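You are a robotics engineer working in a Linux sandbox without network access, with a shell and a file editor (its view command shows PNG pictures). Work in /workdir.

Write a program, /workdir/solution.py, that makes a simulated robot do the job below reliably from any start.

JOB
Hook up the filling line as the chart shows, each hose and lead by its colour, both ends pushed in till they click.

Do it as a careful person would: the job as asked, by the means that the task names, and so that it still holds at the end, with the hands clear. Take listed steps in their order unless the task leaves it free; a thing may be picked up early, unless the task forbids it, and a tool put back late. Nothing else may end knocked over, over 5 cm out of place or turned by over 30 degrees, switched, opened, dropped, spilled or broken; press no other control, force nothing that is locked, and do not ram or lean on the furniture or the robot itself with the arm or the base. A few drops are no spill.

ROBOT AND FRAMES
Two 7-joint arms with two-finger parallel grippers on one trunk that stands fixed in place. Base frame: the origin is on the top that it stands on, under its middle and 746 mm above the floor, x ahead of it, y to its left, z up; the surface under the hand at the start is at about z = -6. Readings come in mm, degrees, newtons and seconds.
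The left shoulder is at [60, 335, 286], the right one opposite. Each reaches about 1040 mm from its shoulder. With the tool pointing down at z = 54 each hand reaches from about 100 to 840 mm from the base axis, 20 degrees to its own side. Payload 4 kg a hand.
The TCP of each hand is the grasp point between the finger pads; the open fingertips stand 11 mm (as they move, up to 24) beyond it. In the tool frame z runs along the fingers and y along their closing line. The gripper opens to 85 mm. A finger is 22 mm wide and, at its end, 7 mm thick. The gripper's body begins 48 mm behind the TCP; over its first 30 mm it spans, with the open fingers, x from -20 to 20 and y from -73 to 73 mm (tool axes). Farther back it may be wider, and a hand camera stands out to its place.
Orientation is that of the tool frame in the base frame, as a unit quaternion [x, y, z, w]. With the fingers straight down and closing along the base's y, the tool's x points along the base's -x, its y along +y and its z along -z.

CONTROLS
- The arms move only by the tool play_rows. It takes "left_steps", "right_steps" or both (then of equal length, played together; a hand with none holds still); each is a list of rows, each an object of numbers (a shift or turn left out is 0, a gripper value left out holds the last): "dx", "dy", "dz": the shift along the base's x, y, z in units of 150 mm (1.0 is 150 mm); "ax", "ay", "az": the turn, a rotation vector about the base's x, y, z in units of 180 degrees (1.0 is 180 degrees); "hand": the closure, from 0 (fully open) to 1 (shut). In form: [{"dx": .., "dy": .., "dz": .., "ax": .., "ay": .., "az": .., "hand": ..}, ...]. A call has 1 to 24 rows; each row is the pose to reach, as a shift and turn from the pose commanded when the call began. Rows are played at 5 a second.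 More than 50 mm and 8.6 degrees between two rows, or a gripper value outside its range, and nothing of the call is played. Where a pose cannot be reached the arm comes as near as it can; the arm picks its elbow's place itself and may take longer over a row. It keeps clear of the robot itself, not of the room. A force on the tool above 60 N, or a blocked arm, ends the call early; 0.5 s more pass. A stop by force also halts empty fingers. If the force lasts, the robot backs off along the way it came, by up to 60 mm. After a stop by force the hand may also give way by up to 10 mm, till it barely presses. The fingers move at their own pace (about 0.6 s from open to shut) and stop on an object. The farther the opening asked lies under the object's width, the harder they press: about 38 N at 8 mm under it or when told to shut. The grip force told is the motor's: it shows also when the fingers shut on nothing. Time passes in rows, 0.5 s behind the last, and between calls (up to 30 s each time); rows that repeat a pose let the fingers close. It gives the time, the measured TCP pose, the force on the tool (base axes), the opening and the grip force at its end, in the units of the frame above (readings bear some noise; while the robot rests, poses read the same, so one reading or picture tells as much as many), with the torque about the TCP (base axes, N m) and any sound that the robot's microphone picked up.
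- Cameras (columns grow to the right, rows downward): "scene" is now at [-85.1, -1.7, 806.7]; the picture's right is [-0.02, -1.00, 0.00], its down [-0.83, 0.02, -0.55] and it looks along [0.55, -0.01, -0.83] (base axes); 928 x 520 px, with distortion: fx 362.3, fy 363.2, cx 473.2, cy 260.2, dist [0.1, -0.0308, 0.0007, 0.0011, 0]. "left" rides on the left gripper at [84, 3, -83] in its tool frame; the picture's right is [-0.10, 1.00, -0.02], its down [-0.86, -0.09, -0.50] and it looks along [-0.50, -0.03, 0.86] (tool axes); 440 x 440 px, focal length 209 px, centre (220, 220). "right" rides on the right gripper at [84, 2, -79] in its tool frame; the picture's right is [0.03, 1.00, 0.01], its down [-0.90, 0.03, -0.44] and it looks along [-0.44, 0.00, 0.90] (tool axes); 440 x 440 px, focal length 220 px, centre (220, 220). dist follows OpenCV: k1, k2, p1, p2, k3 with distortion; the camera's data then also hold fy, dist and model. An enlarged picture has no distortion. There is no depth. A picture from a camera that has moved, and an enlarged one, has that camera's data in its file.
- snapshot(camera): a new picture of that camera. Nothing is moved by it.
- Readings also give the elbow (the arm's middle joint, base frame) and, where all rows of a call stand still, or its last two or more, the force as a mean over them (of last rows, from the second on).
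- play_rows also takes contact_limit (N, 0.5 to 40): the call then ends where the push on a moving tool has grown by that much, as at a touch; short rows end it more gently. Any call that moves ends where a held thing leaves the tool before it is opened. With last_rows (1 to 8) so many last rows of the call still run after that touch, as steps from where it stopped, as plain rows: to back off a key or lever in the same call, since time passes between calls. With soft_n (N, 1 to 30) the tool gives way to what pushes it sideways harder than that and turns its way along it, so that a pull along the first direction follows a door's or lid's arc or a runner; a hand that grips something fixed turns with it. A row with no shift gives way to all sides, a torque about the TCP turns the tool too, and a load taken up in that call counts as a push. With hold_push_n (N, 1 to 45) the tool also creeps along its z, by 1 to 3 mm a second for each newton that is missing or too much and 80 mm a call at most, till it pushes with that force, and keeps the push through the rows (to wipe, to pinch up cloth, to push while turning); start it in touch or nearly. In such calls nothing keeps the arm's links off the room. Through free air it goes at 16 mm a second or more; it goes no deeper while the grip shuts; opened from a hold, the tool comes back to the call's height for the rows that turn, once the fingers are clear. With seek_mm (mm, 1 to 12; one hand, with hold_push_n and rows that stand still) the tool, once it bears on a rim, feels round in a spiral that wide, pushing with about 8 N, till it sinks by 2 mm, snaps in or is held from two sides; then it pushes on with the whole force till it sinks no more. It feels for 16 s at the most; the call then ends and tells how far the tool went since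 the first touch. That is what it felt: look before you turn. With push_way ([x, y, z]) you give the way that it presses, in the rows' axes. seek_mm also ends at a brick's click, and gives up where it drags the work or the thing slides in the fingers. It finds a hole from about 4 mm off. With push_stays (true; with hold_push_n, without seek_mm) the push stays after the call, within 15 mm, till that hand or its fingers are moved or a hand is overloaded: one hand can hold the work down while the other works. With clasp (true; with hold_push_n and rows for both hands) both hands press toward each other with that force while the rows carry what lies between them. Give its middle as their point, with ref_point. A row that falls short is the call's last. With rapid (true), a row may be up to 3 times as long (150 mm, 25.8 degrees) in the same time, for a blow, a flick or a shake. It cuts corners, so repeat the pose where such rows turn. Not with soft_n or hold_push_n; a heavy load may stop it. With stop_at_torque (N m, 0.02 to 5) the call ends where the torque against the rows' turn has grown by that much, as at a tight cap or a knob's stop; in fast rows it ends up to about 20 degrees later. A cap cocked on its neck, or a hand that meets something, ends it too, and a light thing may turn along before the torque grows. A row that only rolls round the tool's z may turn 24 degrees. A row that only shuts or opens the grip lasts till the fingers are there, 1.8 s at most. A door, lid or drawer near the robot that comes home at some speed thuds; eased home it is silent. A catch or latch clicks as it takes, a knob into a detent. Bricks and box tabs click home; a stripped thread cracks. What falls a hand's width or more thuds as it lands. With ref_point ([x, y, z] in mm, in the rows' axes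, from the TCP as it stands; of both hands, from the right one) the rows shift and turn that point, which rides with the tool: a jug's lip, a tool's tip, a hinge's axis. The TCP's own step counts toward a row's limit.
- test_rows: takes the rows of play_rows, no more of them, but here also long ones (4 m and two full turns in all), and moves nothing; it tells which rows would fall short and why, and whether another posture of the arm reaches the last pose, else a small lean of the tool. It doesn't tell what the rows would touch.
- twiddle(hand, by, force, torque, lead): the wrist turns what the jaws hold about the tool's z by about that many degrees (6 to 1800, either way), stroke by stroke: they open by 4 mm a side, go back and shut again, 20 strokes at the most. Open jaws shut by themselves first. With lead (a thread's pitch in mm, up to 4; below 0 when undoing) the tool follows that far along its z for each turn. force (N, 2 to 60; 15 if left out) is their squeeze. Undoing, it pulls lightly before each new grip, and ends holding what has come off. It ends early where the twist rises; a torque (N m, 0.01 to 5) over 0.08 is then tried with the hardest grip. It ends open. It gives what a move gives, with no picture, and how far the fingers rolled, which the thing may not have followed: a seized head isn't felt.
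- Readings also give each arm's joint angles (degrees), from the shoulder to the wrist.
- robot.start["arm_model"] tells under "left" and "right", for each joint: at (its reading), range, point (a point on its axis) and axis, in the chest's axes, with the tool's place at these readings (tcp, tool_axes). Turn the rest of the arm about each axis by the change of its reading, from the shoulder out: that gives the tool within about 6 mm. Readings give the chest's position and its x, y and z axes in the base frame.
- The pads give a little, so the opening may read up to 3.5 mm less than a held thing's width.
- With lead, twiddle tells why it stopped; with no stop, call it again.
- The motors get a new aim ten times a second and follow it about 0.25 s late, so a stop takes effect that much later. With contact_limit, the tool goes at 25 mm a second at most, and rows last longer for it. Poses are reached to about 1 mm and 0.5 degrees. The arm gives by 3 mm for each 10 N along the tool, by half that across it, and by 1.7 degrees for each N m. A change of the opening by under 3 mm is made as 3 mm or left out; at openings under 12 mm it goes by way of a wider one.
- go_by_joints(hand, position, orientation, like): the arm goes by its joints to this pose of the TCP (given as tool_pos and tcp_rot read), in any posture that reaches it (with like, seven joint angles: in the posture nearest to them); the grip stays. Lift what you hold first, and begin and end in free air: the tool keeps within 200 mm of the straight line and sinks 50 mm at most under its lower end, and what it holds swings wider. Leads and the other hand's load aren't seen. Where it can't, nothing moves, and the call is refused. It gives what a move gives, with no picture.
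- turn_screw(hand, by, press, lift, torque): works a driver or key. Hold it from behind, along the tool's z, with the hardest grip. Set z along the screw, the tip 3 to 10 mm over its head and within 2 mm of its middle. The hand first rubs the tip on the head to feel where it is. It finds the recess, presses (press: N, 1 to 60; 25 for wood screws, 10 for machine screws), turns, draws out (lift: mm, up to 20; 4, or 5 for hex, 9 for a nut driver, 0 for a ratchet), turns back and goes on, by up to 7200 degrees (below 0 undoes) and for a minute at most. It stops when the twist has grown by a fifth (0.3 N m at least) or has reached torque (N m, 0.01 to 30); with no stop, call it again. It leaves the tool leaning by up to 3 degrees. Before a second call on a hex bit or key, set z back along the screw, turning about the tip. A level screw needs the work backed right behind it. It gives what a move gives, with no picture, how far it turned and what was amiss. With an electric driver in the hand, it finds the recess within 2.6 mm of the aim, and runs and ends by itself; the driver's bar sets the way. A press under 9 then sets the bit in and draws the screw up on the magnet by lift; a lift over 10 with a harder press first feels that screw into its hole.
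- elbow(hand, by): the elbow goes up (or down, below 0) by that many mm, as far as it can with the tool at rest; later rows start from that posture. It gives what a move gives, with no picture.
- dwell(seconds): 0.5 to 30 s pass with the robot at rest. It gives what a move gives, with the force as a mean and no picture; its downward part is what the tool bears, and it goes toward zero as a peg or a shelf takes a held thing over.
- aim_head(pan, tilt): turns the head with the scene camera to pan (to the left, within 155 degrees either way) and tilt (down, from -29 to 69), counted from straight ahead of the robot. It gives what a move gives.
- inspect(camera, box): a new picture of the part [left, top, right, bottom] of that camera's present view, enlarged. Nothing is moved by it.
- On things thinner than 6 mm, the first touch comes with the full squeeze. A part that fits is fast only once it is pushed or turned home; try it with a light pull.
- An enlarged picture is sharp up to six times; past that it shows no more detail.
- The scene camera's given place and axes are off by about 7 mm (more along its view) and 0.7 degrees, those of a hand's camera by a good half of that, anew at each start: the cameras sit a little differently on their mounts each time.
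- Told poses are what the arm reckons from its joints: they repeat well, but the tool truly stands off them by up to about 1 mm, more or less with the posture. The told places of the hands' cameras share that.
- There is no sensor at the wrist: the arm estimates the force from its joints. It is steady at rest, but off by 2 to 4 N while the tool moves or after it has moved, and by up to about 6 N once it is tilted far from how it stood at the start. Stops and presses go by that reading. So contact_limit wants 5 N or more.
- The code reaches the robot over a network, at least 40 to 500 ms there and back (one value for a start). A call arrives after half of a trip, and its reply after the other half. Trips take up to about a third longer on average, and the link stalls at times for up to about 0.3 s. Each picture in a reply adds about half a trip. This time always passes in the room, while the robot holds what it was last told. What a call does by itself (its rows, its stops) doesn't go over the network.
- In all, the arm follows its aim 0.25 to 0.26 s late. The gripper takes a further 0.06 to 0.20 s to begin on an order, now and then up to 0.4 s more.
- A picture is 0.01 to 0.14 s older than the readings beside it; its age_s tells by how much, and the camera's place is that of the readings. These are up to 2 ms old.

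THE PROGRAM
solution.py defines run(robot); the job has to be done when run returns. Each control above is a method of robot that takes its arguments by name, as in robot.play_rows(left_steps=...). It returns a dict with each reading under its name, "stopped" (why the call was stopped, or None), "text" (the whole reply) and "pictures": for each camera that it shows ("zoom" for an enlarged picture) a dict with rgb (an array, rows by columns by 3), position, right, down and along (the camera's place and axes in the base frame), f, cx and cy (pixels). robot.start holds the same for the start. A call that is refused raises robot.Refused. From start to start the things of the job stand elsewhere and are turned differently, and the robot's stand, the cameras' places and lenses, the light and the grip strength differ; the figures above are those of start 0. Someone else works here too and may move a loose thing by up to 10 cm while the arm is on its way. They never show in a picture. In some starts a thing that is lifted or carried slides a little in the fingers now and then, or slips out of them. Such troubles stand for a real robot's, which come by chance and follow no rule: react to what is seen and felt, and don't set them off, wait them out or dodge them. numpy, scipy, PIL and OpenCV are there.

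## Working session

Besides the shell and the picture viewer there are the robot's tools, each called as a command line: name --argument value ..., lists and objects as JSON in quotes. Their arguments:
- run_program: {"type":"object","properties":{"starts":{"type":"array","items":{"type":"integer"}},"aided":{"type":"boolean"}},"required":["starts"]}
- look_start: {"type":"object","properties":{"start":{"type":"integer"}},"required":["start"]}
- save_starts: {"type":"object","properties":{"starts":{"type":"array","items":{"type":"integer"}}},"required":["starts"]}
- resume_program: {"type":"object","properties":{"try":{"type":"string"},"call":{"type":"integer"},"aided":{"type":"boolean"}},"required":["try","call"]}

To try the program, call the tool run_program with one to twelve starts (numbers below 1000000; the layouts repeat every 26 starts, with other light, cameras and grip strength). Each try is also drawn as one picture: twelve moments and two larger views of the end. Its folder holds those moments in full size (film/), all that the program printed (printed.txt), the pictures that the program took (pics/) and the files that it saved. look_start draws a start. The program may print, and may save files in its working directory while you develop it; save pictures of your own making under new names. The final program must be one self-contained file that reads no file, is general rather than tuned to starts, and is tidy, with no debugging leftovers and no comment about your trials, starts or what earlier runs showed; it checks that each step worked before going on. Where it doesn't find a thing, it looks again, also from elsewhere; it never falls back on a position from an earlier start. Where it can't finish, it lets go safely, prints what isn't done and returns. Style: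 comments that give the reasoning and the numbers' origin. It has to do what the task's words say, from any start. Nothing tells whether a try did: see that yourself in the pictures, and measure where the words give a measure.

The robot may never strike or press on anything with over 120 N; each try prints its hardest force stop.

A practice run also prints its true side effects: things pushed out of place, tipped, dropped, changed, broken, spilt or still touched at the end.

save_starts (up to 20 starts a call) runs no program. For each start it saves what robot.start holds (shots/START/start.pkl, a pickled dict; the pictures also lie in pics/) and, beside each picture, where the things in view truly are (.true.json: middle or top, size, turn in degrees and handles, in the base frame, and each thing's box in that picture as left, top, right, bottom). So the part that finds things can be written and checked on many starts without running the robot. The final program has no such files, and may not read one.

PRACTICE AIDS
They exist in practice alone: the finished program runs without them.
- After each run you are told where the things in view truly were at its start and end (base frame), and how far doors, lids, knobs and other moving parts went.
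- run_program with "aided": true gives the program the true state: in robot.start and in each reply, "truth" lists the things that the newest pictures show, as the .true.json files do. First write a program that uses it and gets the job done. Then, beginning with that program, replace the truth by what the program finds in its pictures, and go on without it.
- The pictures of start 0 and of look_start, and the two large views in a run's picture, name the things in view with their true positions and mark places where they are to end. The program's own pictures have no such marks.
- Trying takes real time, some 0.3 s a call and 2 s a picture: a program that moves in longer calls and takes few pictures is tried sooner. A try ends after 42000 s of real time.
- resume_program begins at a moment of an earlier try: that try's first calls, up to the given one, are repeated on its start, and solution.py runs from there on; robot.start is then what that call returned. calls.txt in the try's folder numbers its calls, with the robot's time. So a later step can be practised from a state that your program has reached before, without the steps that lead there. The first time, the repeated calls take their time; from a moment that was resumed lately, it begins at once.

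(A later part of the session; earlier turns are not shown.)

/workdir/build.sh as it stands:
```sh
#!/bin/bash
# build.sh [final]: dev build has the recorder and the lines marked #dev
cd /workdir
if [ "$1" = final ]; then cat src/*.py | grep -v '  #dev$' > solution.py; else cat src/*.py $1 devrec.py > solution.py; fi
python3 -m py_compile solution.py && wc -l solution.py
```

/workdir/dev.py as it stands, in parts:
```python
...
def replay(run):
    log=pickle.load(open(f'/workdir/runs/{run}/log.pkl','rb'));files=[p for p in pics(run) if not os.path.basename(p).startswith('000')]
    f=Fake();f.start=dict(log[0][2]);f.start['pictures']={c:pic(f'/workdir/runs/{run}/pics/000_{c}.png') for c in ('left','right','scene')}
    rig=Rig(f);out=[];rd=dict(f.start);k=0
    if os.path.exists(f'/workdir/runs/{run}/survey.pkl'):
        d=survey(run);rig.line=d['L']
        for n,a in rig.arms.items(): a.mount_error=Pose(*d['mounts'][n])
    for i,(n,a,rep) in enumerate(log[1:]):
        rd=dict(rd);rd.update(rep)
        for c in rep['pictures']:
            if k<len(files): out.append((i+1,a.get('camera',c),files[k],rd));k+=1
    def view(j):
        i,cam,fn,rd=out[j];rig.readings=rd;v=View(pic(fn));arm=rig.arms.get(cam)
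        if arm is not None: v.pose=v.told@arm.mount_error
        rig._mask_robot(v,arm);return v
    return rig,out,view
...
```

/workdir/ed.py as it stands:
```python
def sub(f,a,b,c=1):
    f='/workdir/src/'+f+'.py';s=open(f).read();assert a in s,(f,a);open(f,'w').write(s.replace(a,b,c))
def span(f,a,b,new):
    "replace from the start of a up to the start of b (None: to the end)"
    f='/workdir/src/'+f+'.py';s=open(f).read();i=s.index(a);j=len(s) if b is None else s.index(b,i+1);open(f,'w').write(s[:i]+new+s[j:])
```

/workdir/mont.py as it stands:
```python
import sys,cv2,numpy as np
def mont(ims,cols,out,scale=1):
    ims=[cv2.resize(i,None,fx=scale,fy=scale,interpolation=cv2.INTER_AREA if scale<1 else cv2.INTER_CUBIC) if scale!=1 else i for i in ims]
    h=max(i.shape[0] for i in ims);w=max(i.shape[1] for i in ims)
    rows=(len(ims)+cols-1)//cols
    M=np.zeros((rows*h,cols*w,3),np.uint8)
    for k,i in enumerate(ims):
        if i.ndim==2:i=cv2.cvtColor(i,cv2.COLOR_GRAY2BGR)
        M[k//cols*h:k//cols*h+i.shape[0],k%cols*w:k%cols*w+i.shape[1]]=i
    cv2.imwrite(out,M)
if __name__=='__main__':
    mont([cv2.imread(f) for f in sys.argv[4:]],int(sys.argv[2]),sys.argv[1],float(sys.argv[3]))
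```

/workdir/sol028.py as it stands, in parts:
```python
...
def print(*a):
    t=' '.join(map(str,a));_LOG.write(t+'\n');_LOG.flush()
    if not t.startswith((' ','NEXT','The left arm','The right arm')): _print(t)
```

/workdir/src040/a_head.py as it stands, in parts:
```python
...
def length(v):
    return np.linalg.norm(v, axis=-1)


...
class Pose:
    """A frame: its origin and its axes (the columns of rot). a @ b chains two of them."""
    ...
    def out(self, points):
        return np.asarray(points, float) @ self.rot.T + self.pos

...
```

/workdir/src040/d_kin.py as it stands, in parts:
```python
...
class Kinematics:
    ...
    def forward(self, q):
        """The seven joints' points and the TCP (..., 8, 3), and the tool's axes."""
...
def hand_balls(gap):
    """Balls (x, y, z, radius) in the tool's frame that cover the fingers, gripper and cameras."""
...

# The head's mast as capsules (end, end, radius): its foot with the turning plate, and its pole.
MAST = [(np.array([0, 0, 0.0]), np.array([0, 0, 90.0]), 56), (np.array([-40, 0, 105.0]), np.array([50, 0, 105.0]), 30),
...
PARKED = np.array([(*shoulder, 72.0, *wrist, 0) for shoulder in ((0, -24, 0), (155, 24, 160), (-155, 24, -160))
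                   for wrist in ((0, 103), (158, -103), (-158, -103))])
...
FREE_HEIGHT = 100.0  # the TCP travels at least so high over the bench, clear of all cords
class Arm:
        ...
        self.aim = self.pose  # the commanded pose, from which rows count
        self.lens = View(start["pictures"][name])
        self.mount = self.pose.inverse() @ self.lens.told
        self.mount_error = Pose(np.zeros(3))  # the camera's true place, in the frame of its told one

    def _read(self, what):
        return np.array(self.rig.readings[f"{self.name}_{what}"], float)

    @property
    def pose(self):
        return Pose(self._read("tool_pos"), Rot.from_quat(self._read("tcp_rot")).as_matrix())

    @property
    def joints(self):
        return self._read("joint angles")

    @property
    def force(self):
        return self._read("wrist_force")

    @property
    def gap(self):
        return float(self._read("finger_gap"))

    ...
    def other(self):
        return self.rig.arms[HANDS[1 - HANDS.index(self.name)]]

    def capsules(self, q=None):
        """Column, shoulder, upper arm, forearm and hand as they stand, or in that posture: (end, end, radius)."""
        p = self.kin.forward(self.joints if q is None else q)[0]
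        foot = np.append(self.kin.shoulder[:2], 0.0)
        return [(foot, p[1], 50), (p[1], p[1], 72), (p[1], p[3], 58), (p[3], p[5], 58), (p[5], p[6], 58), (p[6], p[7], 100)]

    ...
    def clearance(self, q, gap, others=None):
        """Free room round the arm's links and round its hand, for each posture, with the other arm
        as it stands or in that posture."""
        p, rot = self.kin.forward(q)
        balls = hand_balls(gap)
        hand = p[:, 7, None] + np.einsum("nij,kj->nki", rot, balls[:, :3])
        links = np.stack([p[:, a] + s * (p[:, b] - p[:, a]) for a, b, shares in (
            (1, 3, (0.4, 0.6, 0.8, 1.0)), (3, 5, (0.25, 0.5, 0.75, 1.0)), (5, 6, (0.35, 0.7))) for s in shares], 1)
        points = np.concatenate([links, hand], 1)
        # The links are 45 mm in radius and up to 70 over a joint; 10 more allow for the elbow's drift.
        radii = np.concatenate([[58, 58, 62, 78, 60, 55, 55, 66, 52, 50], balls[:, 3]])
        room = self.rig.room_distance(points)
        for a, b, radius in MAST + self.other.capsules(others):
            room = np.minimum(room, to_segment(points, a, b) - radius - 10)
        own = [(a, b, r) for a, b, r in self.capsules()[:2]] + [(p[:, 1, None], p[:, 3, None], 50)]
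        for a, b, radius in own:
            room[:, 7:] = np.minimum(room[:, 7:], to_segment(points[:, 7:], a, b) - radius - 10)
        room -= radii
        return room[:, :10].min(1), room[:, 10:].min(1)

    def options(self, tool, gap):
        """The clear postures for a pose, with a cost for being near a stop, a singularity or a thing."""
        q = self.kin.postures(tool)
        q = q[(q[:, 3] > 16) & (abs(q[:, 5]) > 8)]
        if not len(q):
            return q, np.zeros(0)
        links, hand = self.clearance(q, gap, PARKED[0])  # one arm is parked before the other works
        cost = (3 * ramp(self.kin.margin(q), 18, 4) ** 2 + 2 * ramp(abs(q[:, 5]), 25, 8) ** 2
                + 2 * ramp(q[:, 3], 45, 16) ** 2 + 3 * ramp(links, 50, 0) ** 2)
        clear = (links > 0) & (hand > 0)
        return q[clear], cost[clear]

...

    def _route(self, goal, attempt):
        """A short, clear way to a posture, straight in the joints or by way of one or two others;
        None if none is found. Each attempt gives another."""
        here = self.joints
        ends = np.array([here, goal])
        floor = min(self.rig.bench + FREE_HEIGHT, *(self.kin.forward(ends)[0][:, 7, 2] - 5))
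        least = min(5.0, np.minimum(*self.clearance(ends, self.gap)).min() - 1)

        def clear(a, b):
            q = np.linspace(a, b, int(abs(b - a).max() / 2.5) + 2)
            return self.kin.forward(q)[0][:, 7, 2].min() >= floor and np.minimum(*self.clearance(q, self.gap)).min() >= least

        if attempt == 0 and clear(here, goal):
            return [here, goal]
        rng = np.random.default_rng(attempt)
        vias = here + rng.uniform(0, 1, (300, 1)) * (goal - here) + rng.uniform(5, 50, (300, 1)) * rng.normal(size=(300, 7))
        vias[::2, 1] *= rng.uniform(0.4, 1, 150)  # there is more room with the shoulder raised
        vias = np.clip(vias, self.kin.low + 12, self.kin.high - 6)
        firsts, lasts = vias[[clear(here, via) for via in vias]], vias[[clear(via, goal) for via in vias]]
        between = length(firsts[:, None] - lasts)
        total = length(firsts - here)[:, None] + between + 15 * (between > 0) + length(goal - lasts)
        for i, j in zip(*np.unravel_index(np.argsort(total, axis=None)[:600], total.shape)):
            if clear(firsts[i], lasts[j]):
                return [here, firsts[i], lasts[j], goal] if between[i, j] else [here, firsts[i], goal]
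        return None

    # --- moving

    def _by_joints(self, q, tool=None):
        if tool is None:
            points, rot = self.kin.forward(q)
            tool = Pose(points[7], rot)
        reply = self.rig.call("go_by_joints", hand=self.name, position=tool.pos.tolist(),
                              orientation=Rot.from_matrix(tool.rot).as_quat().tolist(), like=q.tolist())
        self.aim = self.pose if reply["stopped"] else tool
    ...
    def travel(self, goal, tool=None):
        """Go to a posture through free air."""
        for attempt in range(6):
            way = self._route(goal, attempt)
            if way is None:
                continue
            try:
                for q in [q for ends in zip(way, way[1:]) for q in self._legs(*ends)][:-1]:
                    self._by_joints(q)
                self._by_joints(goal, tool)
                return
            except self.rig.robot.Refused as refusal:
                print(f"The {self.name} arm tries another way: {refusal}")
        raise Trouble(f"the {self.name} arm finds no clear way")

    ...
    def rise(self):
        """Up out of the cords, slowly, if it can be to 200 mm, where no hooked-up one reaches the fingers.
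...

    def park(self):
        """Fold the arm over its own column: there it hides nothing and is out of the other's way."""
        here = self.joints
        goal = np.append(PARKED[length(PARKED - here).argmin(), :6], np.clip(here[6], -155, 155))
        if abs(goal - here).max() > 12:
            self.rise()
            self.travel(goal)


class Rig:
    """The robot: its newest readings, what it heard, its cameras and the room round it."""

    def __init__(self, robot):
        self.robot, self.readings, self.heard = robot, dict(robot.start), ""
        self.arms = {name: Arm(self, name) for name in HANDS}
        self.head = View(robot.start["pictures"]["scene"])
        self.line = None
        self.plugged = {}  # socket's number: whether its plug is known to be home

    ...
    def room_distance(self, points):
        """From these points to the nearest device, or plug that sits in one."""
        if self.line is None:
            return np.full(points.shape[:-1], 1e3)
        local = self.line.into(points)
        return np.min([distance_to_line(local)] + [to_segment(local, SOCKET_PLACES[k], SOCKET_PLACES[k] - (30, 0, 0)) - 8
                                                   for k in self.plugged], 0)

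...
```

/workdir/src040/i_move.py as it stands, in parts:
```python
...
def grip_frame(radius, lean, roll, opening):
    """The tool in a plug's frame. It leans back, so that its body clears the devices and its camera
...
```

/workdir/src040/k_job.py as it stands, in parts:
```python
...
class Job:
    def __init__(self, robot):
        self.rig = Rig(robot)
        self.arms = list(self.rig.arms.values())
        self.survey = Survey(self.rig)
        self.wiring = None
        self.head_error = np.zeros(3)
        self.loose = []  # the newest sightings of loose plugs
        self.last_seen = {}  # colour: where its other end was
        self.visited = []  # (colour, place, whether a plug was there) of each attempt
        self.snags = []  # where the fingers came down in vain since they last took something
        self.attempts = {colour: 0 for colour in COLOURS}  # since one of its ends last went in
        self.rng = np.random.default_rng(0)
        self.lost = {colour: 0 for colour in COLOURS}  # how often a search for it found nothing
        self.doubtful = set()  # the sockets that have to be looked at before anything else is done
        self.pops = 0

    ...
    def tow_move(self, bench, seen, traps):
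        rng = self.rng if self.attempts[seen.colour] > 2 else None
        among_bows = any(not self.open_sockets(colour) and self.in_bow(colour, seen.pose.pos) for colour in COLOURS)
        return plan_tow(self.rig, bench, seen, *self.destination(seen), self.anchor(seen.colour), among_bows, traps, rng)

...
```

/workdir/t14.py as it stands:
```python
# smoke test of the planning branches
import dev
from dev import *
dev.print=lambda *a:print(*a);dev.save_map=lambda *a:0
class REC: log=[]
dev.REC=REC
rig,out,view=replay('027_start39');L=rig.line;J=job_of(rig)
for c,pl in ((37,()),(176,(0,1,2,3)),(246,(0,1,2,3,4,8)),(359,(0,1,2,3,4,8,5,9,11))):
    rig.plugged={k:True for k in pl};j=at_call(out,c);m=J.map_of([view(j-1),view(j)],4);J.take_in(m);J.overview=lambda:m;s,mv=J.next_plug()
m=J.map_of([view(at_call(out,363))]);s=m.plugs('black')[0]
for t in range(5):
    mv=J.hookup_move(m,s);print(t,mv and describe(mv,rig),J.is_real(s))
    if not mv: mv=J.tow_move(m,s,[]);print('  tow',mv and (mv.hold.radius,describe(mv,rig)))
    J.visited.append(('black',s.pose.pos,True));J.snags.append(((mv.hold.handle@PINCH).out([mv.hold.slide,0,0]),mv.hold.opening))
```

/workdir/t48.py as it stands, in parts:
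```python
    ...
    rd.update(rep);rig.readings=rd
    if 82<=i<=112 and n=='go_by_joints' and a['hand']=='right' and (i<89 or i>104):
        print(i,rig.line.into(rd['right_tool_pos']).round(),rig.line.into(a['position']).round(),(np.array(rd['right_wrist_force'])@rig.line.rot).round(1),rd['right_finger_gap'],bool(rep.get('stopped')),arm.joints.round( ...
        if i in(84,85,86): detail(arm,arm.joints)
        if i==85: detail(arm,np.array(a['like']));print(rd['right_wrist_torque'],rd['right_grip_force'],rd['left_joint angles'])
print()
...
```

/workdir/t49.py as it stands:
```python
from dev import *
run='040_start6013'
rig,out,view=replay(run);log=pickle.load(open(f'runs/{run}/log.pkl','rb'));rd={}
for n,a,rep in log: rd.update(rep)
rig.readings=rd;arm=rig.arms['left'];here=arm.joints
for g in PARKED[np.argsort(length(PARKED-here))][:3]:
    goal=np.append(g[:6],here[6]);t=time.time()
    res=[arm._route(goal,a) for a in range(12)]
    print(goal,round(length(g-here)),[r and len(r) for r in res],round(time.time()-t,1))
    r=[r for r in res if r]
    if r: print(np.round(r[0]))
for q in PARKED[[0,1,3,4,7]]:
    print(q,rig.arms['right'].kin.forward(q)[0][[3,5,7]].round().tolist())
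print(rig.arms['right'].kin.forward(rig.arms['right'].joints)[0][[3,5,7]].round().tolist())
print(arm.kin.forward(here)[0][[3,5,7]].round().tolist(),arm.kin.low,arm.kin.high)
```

```bash
cd /workdir && python3 - <<'E'
from ed import *
span('d_kin','    def _route(self, goal, attempt):','    # --- moving','''    def _route(self, goal, may_be_straight):
        """A short, clear way to a posture, straight in the joints or by way of others; None if none
        is found. Each call gives another."""
        here, rng = self.joints, self.rig.rng
        ends = np.array([here, goal])
        floor = min(self.rig.bench + FREE_HEIGHT, *(self.kin.forward(ends)[0][:, 7, 2] - 5))
        at_ends = np.array(self.clearance(ends, self.gap))[:, None]

        def reach(a, b):
            """The last posture up to which the way from a to b is clear. Only near an end that is
            itself tight may it come closer than 5 mm to anything."""
            q = np.linspace(a, b, int(abs(b - a).max() / 2.5) + 2)
            least = np.minimum((at_ends - 1 + length(q[:, None] - ends) / 5).min(-1), 5)
            clear = (self.kin.forward(q)[0][:, 7, 2] >= floor) & (self.clearance(q, self.gap) >= least).all(0)
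            return b if clear.all() else q[max(clear.argmin() - 2, 0)]

        if may_be_straight and reach(here, goal) is goal:
            return [here, goal]
        vias = here + rng.uniform(0, 1, (300, 1)) * (goal - here) + rng.uniform(5, 50, (300, 1)) * rng.normal(size=(300, 7))
        vias[::2, 1] *= rng.uniform(0.4, 1, 150)  # there is more room with the shoulder raised
        vias = np.clip(vias, self.kin.low + 12, self.kin.high - 6)
        for via in sorted(vias, key=lambda via: length(via - ends).sum()):
            if reach(here, via) is via and reach(via, goal) is goal:
                return [here, via, goal]
        # In a cramped place, ways grow from both ends toward random postures and each other till two meet.
        trees = [[here]], [[goal]]
        for n in range(1500):
            target, met = rng.uniform(self.kin.low + 12, self.kin.high - 6), {}
            for side in (n % 2, 1 - n % 2):
                way = trees[side][length([way[-1] for way in trees[side]] - target).argmin()]
                target = reach(way[-1], target)
                met[side] = way + [target]
                trees[side].append(met[side])
            if met[0][-1] is met[1][-1]:
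                way, short, k = met[0] + met[1][::-1], [here], 0
                while k < len(way) - 1:
                    k = max([k + 1] + [j for j in range(k + 2, len(way)) if reach(way[k], way[j]) is way[j]])
                    short.append(way[k])
                return short
        return None

''')
sub('d_kin','way = self._route(goal, attempt)','way = self._route(goal, attempt == 0)')
sub('d_kin','''        self.line = None
        self.plugged''','''        self.line, self.rng = None, np.random.default_rng(0)
        self.plugged''')
sub('k_job','        self.rng = np.random.default_rng(0)\n','')
sub('k_job','rng = self.rng if','rng = self.rig.rng if')
E
sed -i 's/arm._route(goal,a)/arm._route(goal,a==0)/' t49.py; python3 t49.py | head -30
```

```text
[   0.  -24.    0.   72.  158. -103.  -61.] 155 [7, 5, 5, 5, 5, 6, 6, 5, 6, 4, 6, 4] 11.2
[[  84.   69.   51.   34.  151.  -78.  -61.]
 [  82.   66.   53.   43.  123.  -73.  -43.]
 [  64.   69.   35.   53.   83.  -62.  -34.]
 [  59.   57.   21.   51.   81.  -68.  -49.]
 [  55.   41.   33.   54.  114.  -62.  -58.]
 [  56.   37.   32.   49.  148.  -86.  -59.]
 [   0.  -24.    0.   72.  158. -103.  -61.]]
[ 155.   24.  160.   72.  158. -103.  -61.] 158 [6, 5, 5, 6, 7, 5, 6, 5, 6, 6, 5, 5] 11.2
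[[  84.   69.   51.   34.  151.  -78.  -61.]
 [  90.   64.   38.   51.   57.  -37.   -3.]
 [  74.   71.   47.   56.   37.  -32.  -13.]
 [  60.   48.   11.   73.   -0.  -46.  -47.]
 [ -30.  -56.  -13.   61.   81.  -44. -131.]
 [ 155.   24.  160.   72.  158. -103.  -61.]]
[  0. -24.   0.  72.   0. 103. -61.] 281 [7, 7, 5, 5, 6, 6, 6, 4, 4, 5, 6, 5] 13.1
[[  84.   69.   51.   34.  151.  -78.  -61.]
 [  72.   70.   74.   43.   25.  -64.   20.]
 [  67.   65.   75.   48.  -10.  -35.   14.]
 [  63.   63.   82.   39.  -20.  -50.  -11.]
 [  44.   39.   89.   28. -101.  -15.  117.]
 [  80.  -67.   58.   80.    3.  -74.  -58.]
 [   0.  -24.    0.   72.    0.  103.  -61.]]
[  0. -24.   0.  72.   0. 103.   0.] [[-111.0, -335.0, 670.0], [122.0, -329.0, 881.0], [272.0, -329.0, 610.0]]
[   0.  -24.    0.   72.  158. -103.    0.] [[-111.0, -335.0, 670.0], [122.0, -329.0, 881.0], [258.0, -216.0, 626.0]]
[155.  24. 160.  72.   0. 103.   0.] [[-89.0, -241.0, 669.0], [151.0, -233.0, 872.0], [290.0, -288.0, 600.0]]
[ 155.   24.  160.   72.  158. -103.    0.] [[-89.0, -241.0, 669.0], [151.0, -234.0, 872.0], [289.0, -173.0, 601.0]]
[-155.   24. -160.   72.  158. -103.    0.] [[-101.0, -385.0, 671.0], [139.0, -380.0, 875.0], [250.0, -219.0, 636.0]]
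[[-87.0, -226.0, 667.0], [151.0, -233.0, 872.0], [289.0, -173.0, 602.0]]
[[111.0, -62.0, 431.0], [273.0, -331.0, 416.0], [378.0, -331.0, 125.0]] [-175. -126. -175.    2. -175. -117. -175.] [175. 126. 175. 145. 175. 117. 175.]
```

```bash
cd /workdir && python3 - <<'E'
from ed import *
span('d_kin','    def _route(self, goal, may_be_straight):','    # --- moving','''    def _route(self, goal, may_be_straight):
        """A short, clear way to a posture, straight in the joints or by way of others; None if none
        is found. Each call gives another."""
        here, rng = self.joints, self.rig.rng
        ends = np.array([here, goal])
        floor = min(self.rig.bench + FREE_HEIGHT, *(self.kin.forward(ends)[0][:, 7, 2] - 5))
        at_ends = np.array(self.clearance(ends, self.gap))[:, None]

        def share(a, b):
            """How much of the way from a to b is clear: by 5 mm for the links and 12 for the hand,
            less only near an end that is itself tighter."""
            q = np.linspace(a, b, int(abs(b - a).max() / 2.5) + 2)
            least = np.minimum((at_ends - 1 + length(q[:, None] - ends) / 5).min(-1), [[5], [12]])
            clear = (self.kin.forward(q)[0][:, 7, 2] >= floor) & (self.clearance(q, self.gap) >= least).all(0)
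            return 1 if clear.all() else max(clear.argmin() - 2, 0) / len(q)

        if may_be_straight and share(here, goal) == 1:
            return [here, goal]
        vias = here + rng.uniform(0, 1, (1200, 1)) * (goal - here) + rng.uniform(5, 50, (1200, 1)) * rng.normal(size=(1200, 7))
        vias[::2, 1] *= rng.uniform(0.4, 1, 600)  # there is more room with the shoulder raised
        vias = np.clip(vias, self.kin.low + 12, self.kin.high - 6)
        few = vias[:300]
        firsts, lasts = few[[share(here, via) == 1 for via in few]], few[[share(via, goal) == 1 for via in few]]
        between = length(firsts[:, None] - lasts)
        total = length(firsts - here)[:, None] + between + 15 * (between > 0) + length(goal - lasts)
        for i, j in zip(*np.unravel_index(np.argsort(total, axis=None)[:600], total.shape)):
            if share(firsts[i], lasts[j]) == 1:
                return [here, firsts[i], lasts[j], goal] if between[i, j] else [here, firsts[i], goal]
        return winding_way(here, goal, vias, share)

''')
sub('d_kin','''# The head's mast as capsules''','''def winding_way(first, last, targets, share):
    """A way through a cramped place, or None: from both ends, ways grow toward the targets and
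    toward each other till two meet. share tells how much of a straight piece is clear."""
    trees = [[first]], [[last]]
    for n, target in enumerate(targets):
        for tree in trees[n % 2], trees[1 - n % 2]:
            way = tree[length([way[-1] for way in tree] - target).argmin()]
            gone = share(way[-1], target)
            target = way[-1] + gone * (target - way[-1])
            tree.append(way + [target])
        if gone == 1:
            short, rest = [first], trees[0][-1][1:] + trees[1][-1][-2::-1]
            while rest:
                skip = max([0] + [k for k, q in enumerate(rest) if share(short[-1], q) == 1])
                short, rest = short + [rest[skip]], rest[skip + 1:]
            return short
    return None


# The head's mast as capsules''')
sub('d_kin','''        room = self.rig.room_distance(points)
''','''        room = np.minimum(self.rig.room_distance(points), points[..., 2] - self.rig.bench + 3)  # a fingertip may touch it
''')
sub('d_kin','self.clearance(q, gap, PARKED[0])','self.clearance(q, gap, self.other.parked)')
span('d_kin','    def park(self):','class Rig:','''    def park(self):
        """Fold the arm over its own column: there it hides nothing and is out of the other's way."""
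        if abs(self.parked - self.joints).any():
            self.rise()
            self.travel(self.parked)


''')
sub('d_kin','''    def capsules(self, q=None):''','''    @property
    def parked(self):
        """The posture in which it is parked, or would be from here."""
        here = self.joints
        nearest = np.append(PARKED[length(PARKED - here).argmin(), :6], np.clip(here[6], -155, 155))
        return nearest if abs(nearest - here).max() > 12 else here

    def capsules(self, q=None):''')
E
sed -i 's/  # a fingertip may touch it/  # a fingertip may touch the bench/' src/d_kin.py
python3 t49.py | head -21; ./build.sh; time python3 t14.py | tail -1
```

```text
[   0.  -24.    0.   72.  158. -103.  -61.] 155 [4, 5, 5, 6, 4, 4, 5, None, None, 3, None, 6] 36.2
[[  84.   69.   51.   34.  151.  -78.  -61.]
 [  83.   65.   54.   45.  154.  -85.  -69.]
 [  72.   56.   35.   88.  169. -105.  -86.]
 [   0.  -24.    0.   72.  158. -103.  -61.]]
[ 155.   24.  160.   72.  158. -103.  -61.] 158 [4, 4, 4, None, 7, 5, 8, None, 5, None, None, None] 44.7
[[  84.   69.   51.   34.  151.  -78.  -61.]
 [  91.   43.   35.  112.  166. -102.  -64.]
 [  61.  -18.  101.  105.  119.  -78.  -57.]
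 [ 155.   24.  160.   72.  158. -103.  -61.]]
[  0. -24.   0.  72.   0. 103. -61.] 281 [6, 6, 5, 5, 5, 5, 6, 4, 5, 4, 5, None] 41.6
[[  84.   69.   51.   34.  151.  -78.  -61.]
 [  88.   67.   53.   42.  151.  -85.  -54.]
 [  77.   54.   43.   98.  160. -105.  -93.]
 [  51.   40.   15.   50.   82.  -31.  -72.]
 [  47.  -12.   -8.   75.   32.  -24.  -60.]
 [   0.  -24.    0.   72.    0.  103.  -61.]]
[  0. -24.   0.  72.   0. 103.   0.] [[-111.0, -335.0, 670.0], [122.0, -329.0, 881.0], [272.0, -329.0, 610.0]]
[   0.  -24.    0.   72.  158. -103.    0.] [[-111.0, -335.0, 670.0], [122.0, -329.0, 881.0], [258.0, -216.0, 626.0]]
[155.  24. 160.  72.   0. 103.   0.] [[-89.0, -241.0, 669.0], [151.0, -233.0, 872.0], [290.0, -288.0, 600.0]]
[ 155.   24.  160.   72.  158. -103.    0.] [[-89.0, -241.0, 669.0], [151.0, -234.0, 872.0], [289.0, -173.0, 601.0]]
2035 solution.py
4 at [ -99. -350.    7.] h90 lean 10 roll 0 endroll 0 open 20 slide -26 cost 8.7 to [ -70. -405.] True
real	0m6.744s
user	0m6.623s
sys	0m0.223s
```

```bash
cd /workdir && cat > t50.py <<'E'
from dev import *
import collections
print(min((float(((Pose([0,0,r])@grip_frame(r,lean,roll,op)).out(hand_balls(op)[:,:3])[:,2]-hand_balls(op)[:,3]).min().round(1)),r,lean,roll,op) for r in (2,3.5,7,8) for lean in (0,5,10,20,30,35) for roll in ((0,8,17,24) if r>4 else [0]) for op in (16,20,22,28,34)))
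st=collections.Counter();worst=[]
for run in sorted(glob.glob('runs/040_*'))[::2]:
    run=run[5:];rig,out,view=replay(run);log=pickle.load(open(f'runs/{run}/log.pkl','rb'));rd={};beg=None
    for i,(n,a,rep) in enumerate(log):
        prev=dict(rd);rd.update(rep)
        if n=='go_by_joints':
            h=a['hand'];arm=rig.arms[h]
            if beg is None: beg=prev;L=0
            L+=length(np.subtract(rd[h+'_joint angles'],prev[h+'_joint angles']))
            if i+1==len(log) or log[i+1][0]!=n or log[i+1][1]['hand']!=h:
                rig.readings=beg;beg=None
                if i>45:
                    t=time.time();w=arm._route(np.array(a['like']),True);st[w and len(w)]+=1
                    if w: worst.append((round(length(np.diff(w,axis=0)).sum()-L),round(L),run,i,len(w),round(time.time()-t,1)))
                    else: print('none',run,i)
print(st,sorted(worst)[-6:],np.mean([w[0] for w in worst]))
E
python3 t50.py
```

```text
(0.4, 2, 0, 0, 16)
Counter({2: 230, 3: 44, 4: 2, 5: 1}) [(23, 161, '040_start6015', 449, 3, 0.9), (24, 173, '040_start6015', 484, 3, 1.0), (37, 187, '040_start6012', 239, 3, 0.9), (49, 181, '040_start6015', 404, 4, 1.0), (54, 179, '040_start6015', 588, 4, 1.2), (58, 21, '040_start6015', 581, 3, 0.7)] 0.631768953068592
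```

```bash
cd /workdir && ./build.sh && rm -rf src041 && cp -r src src041
```

```text
2035 solution.py
```

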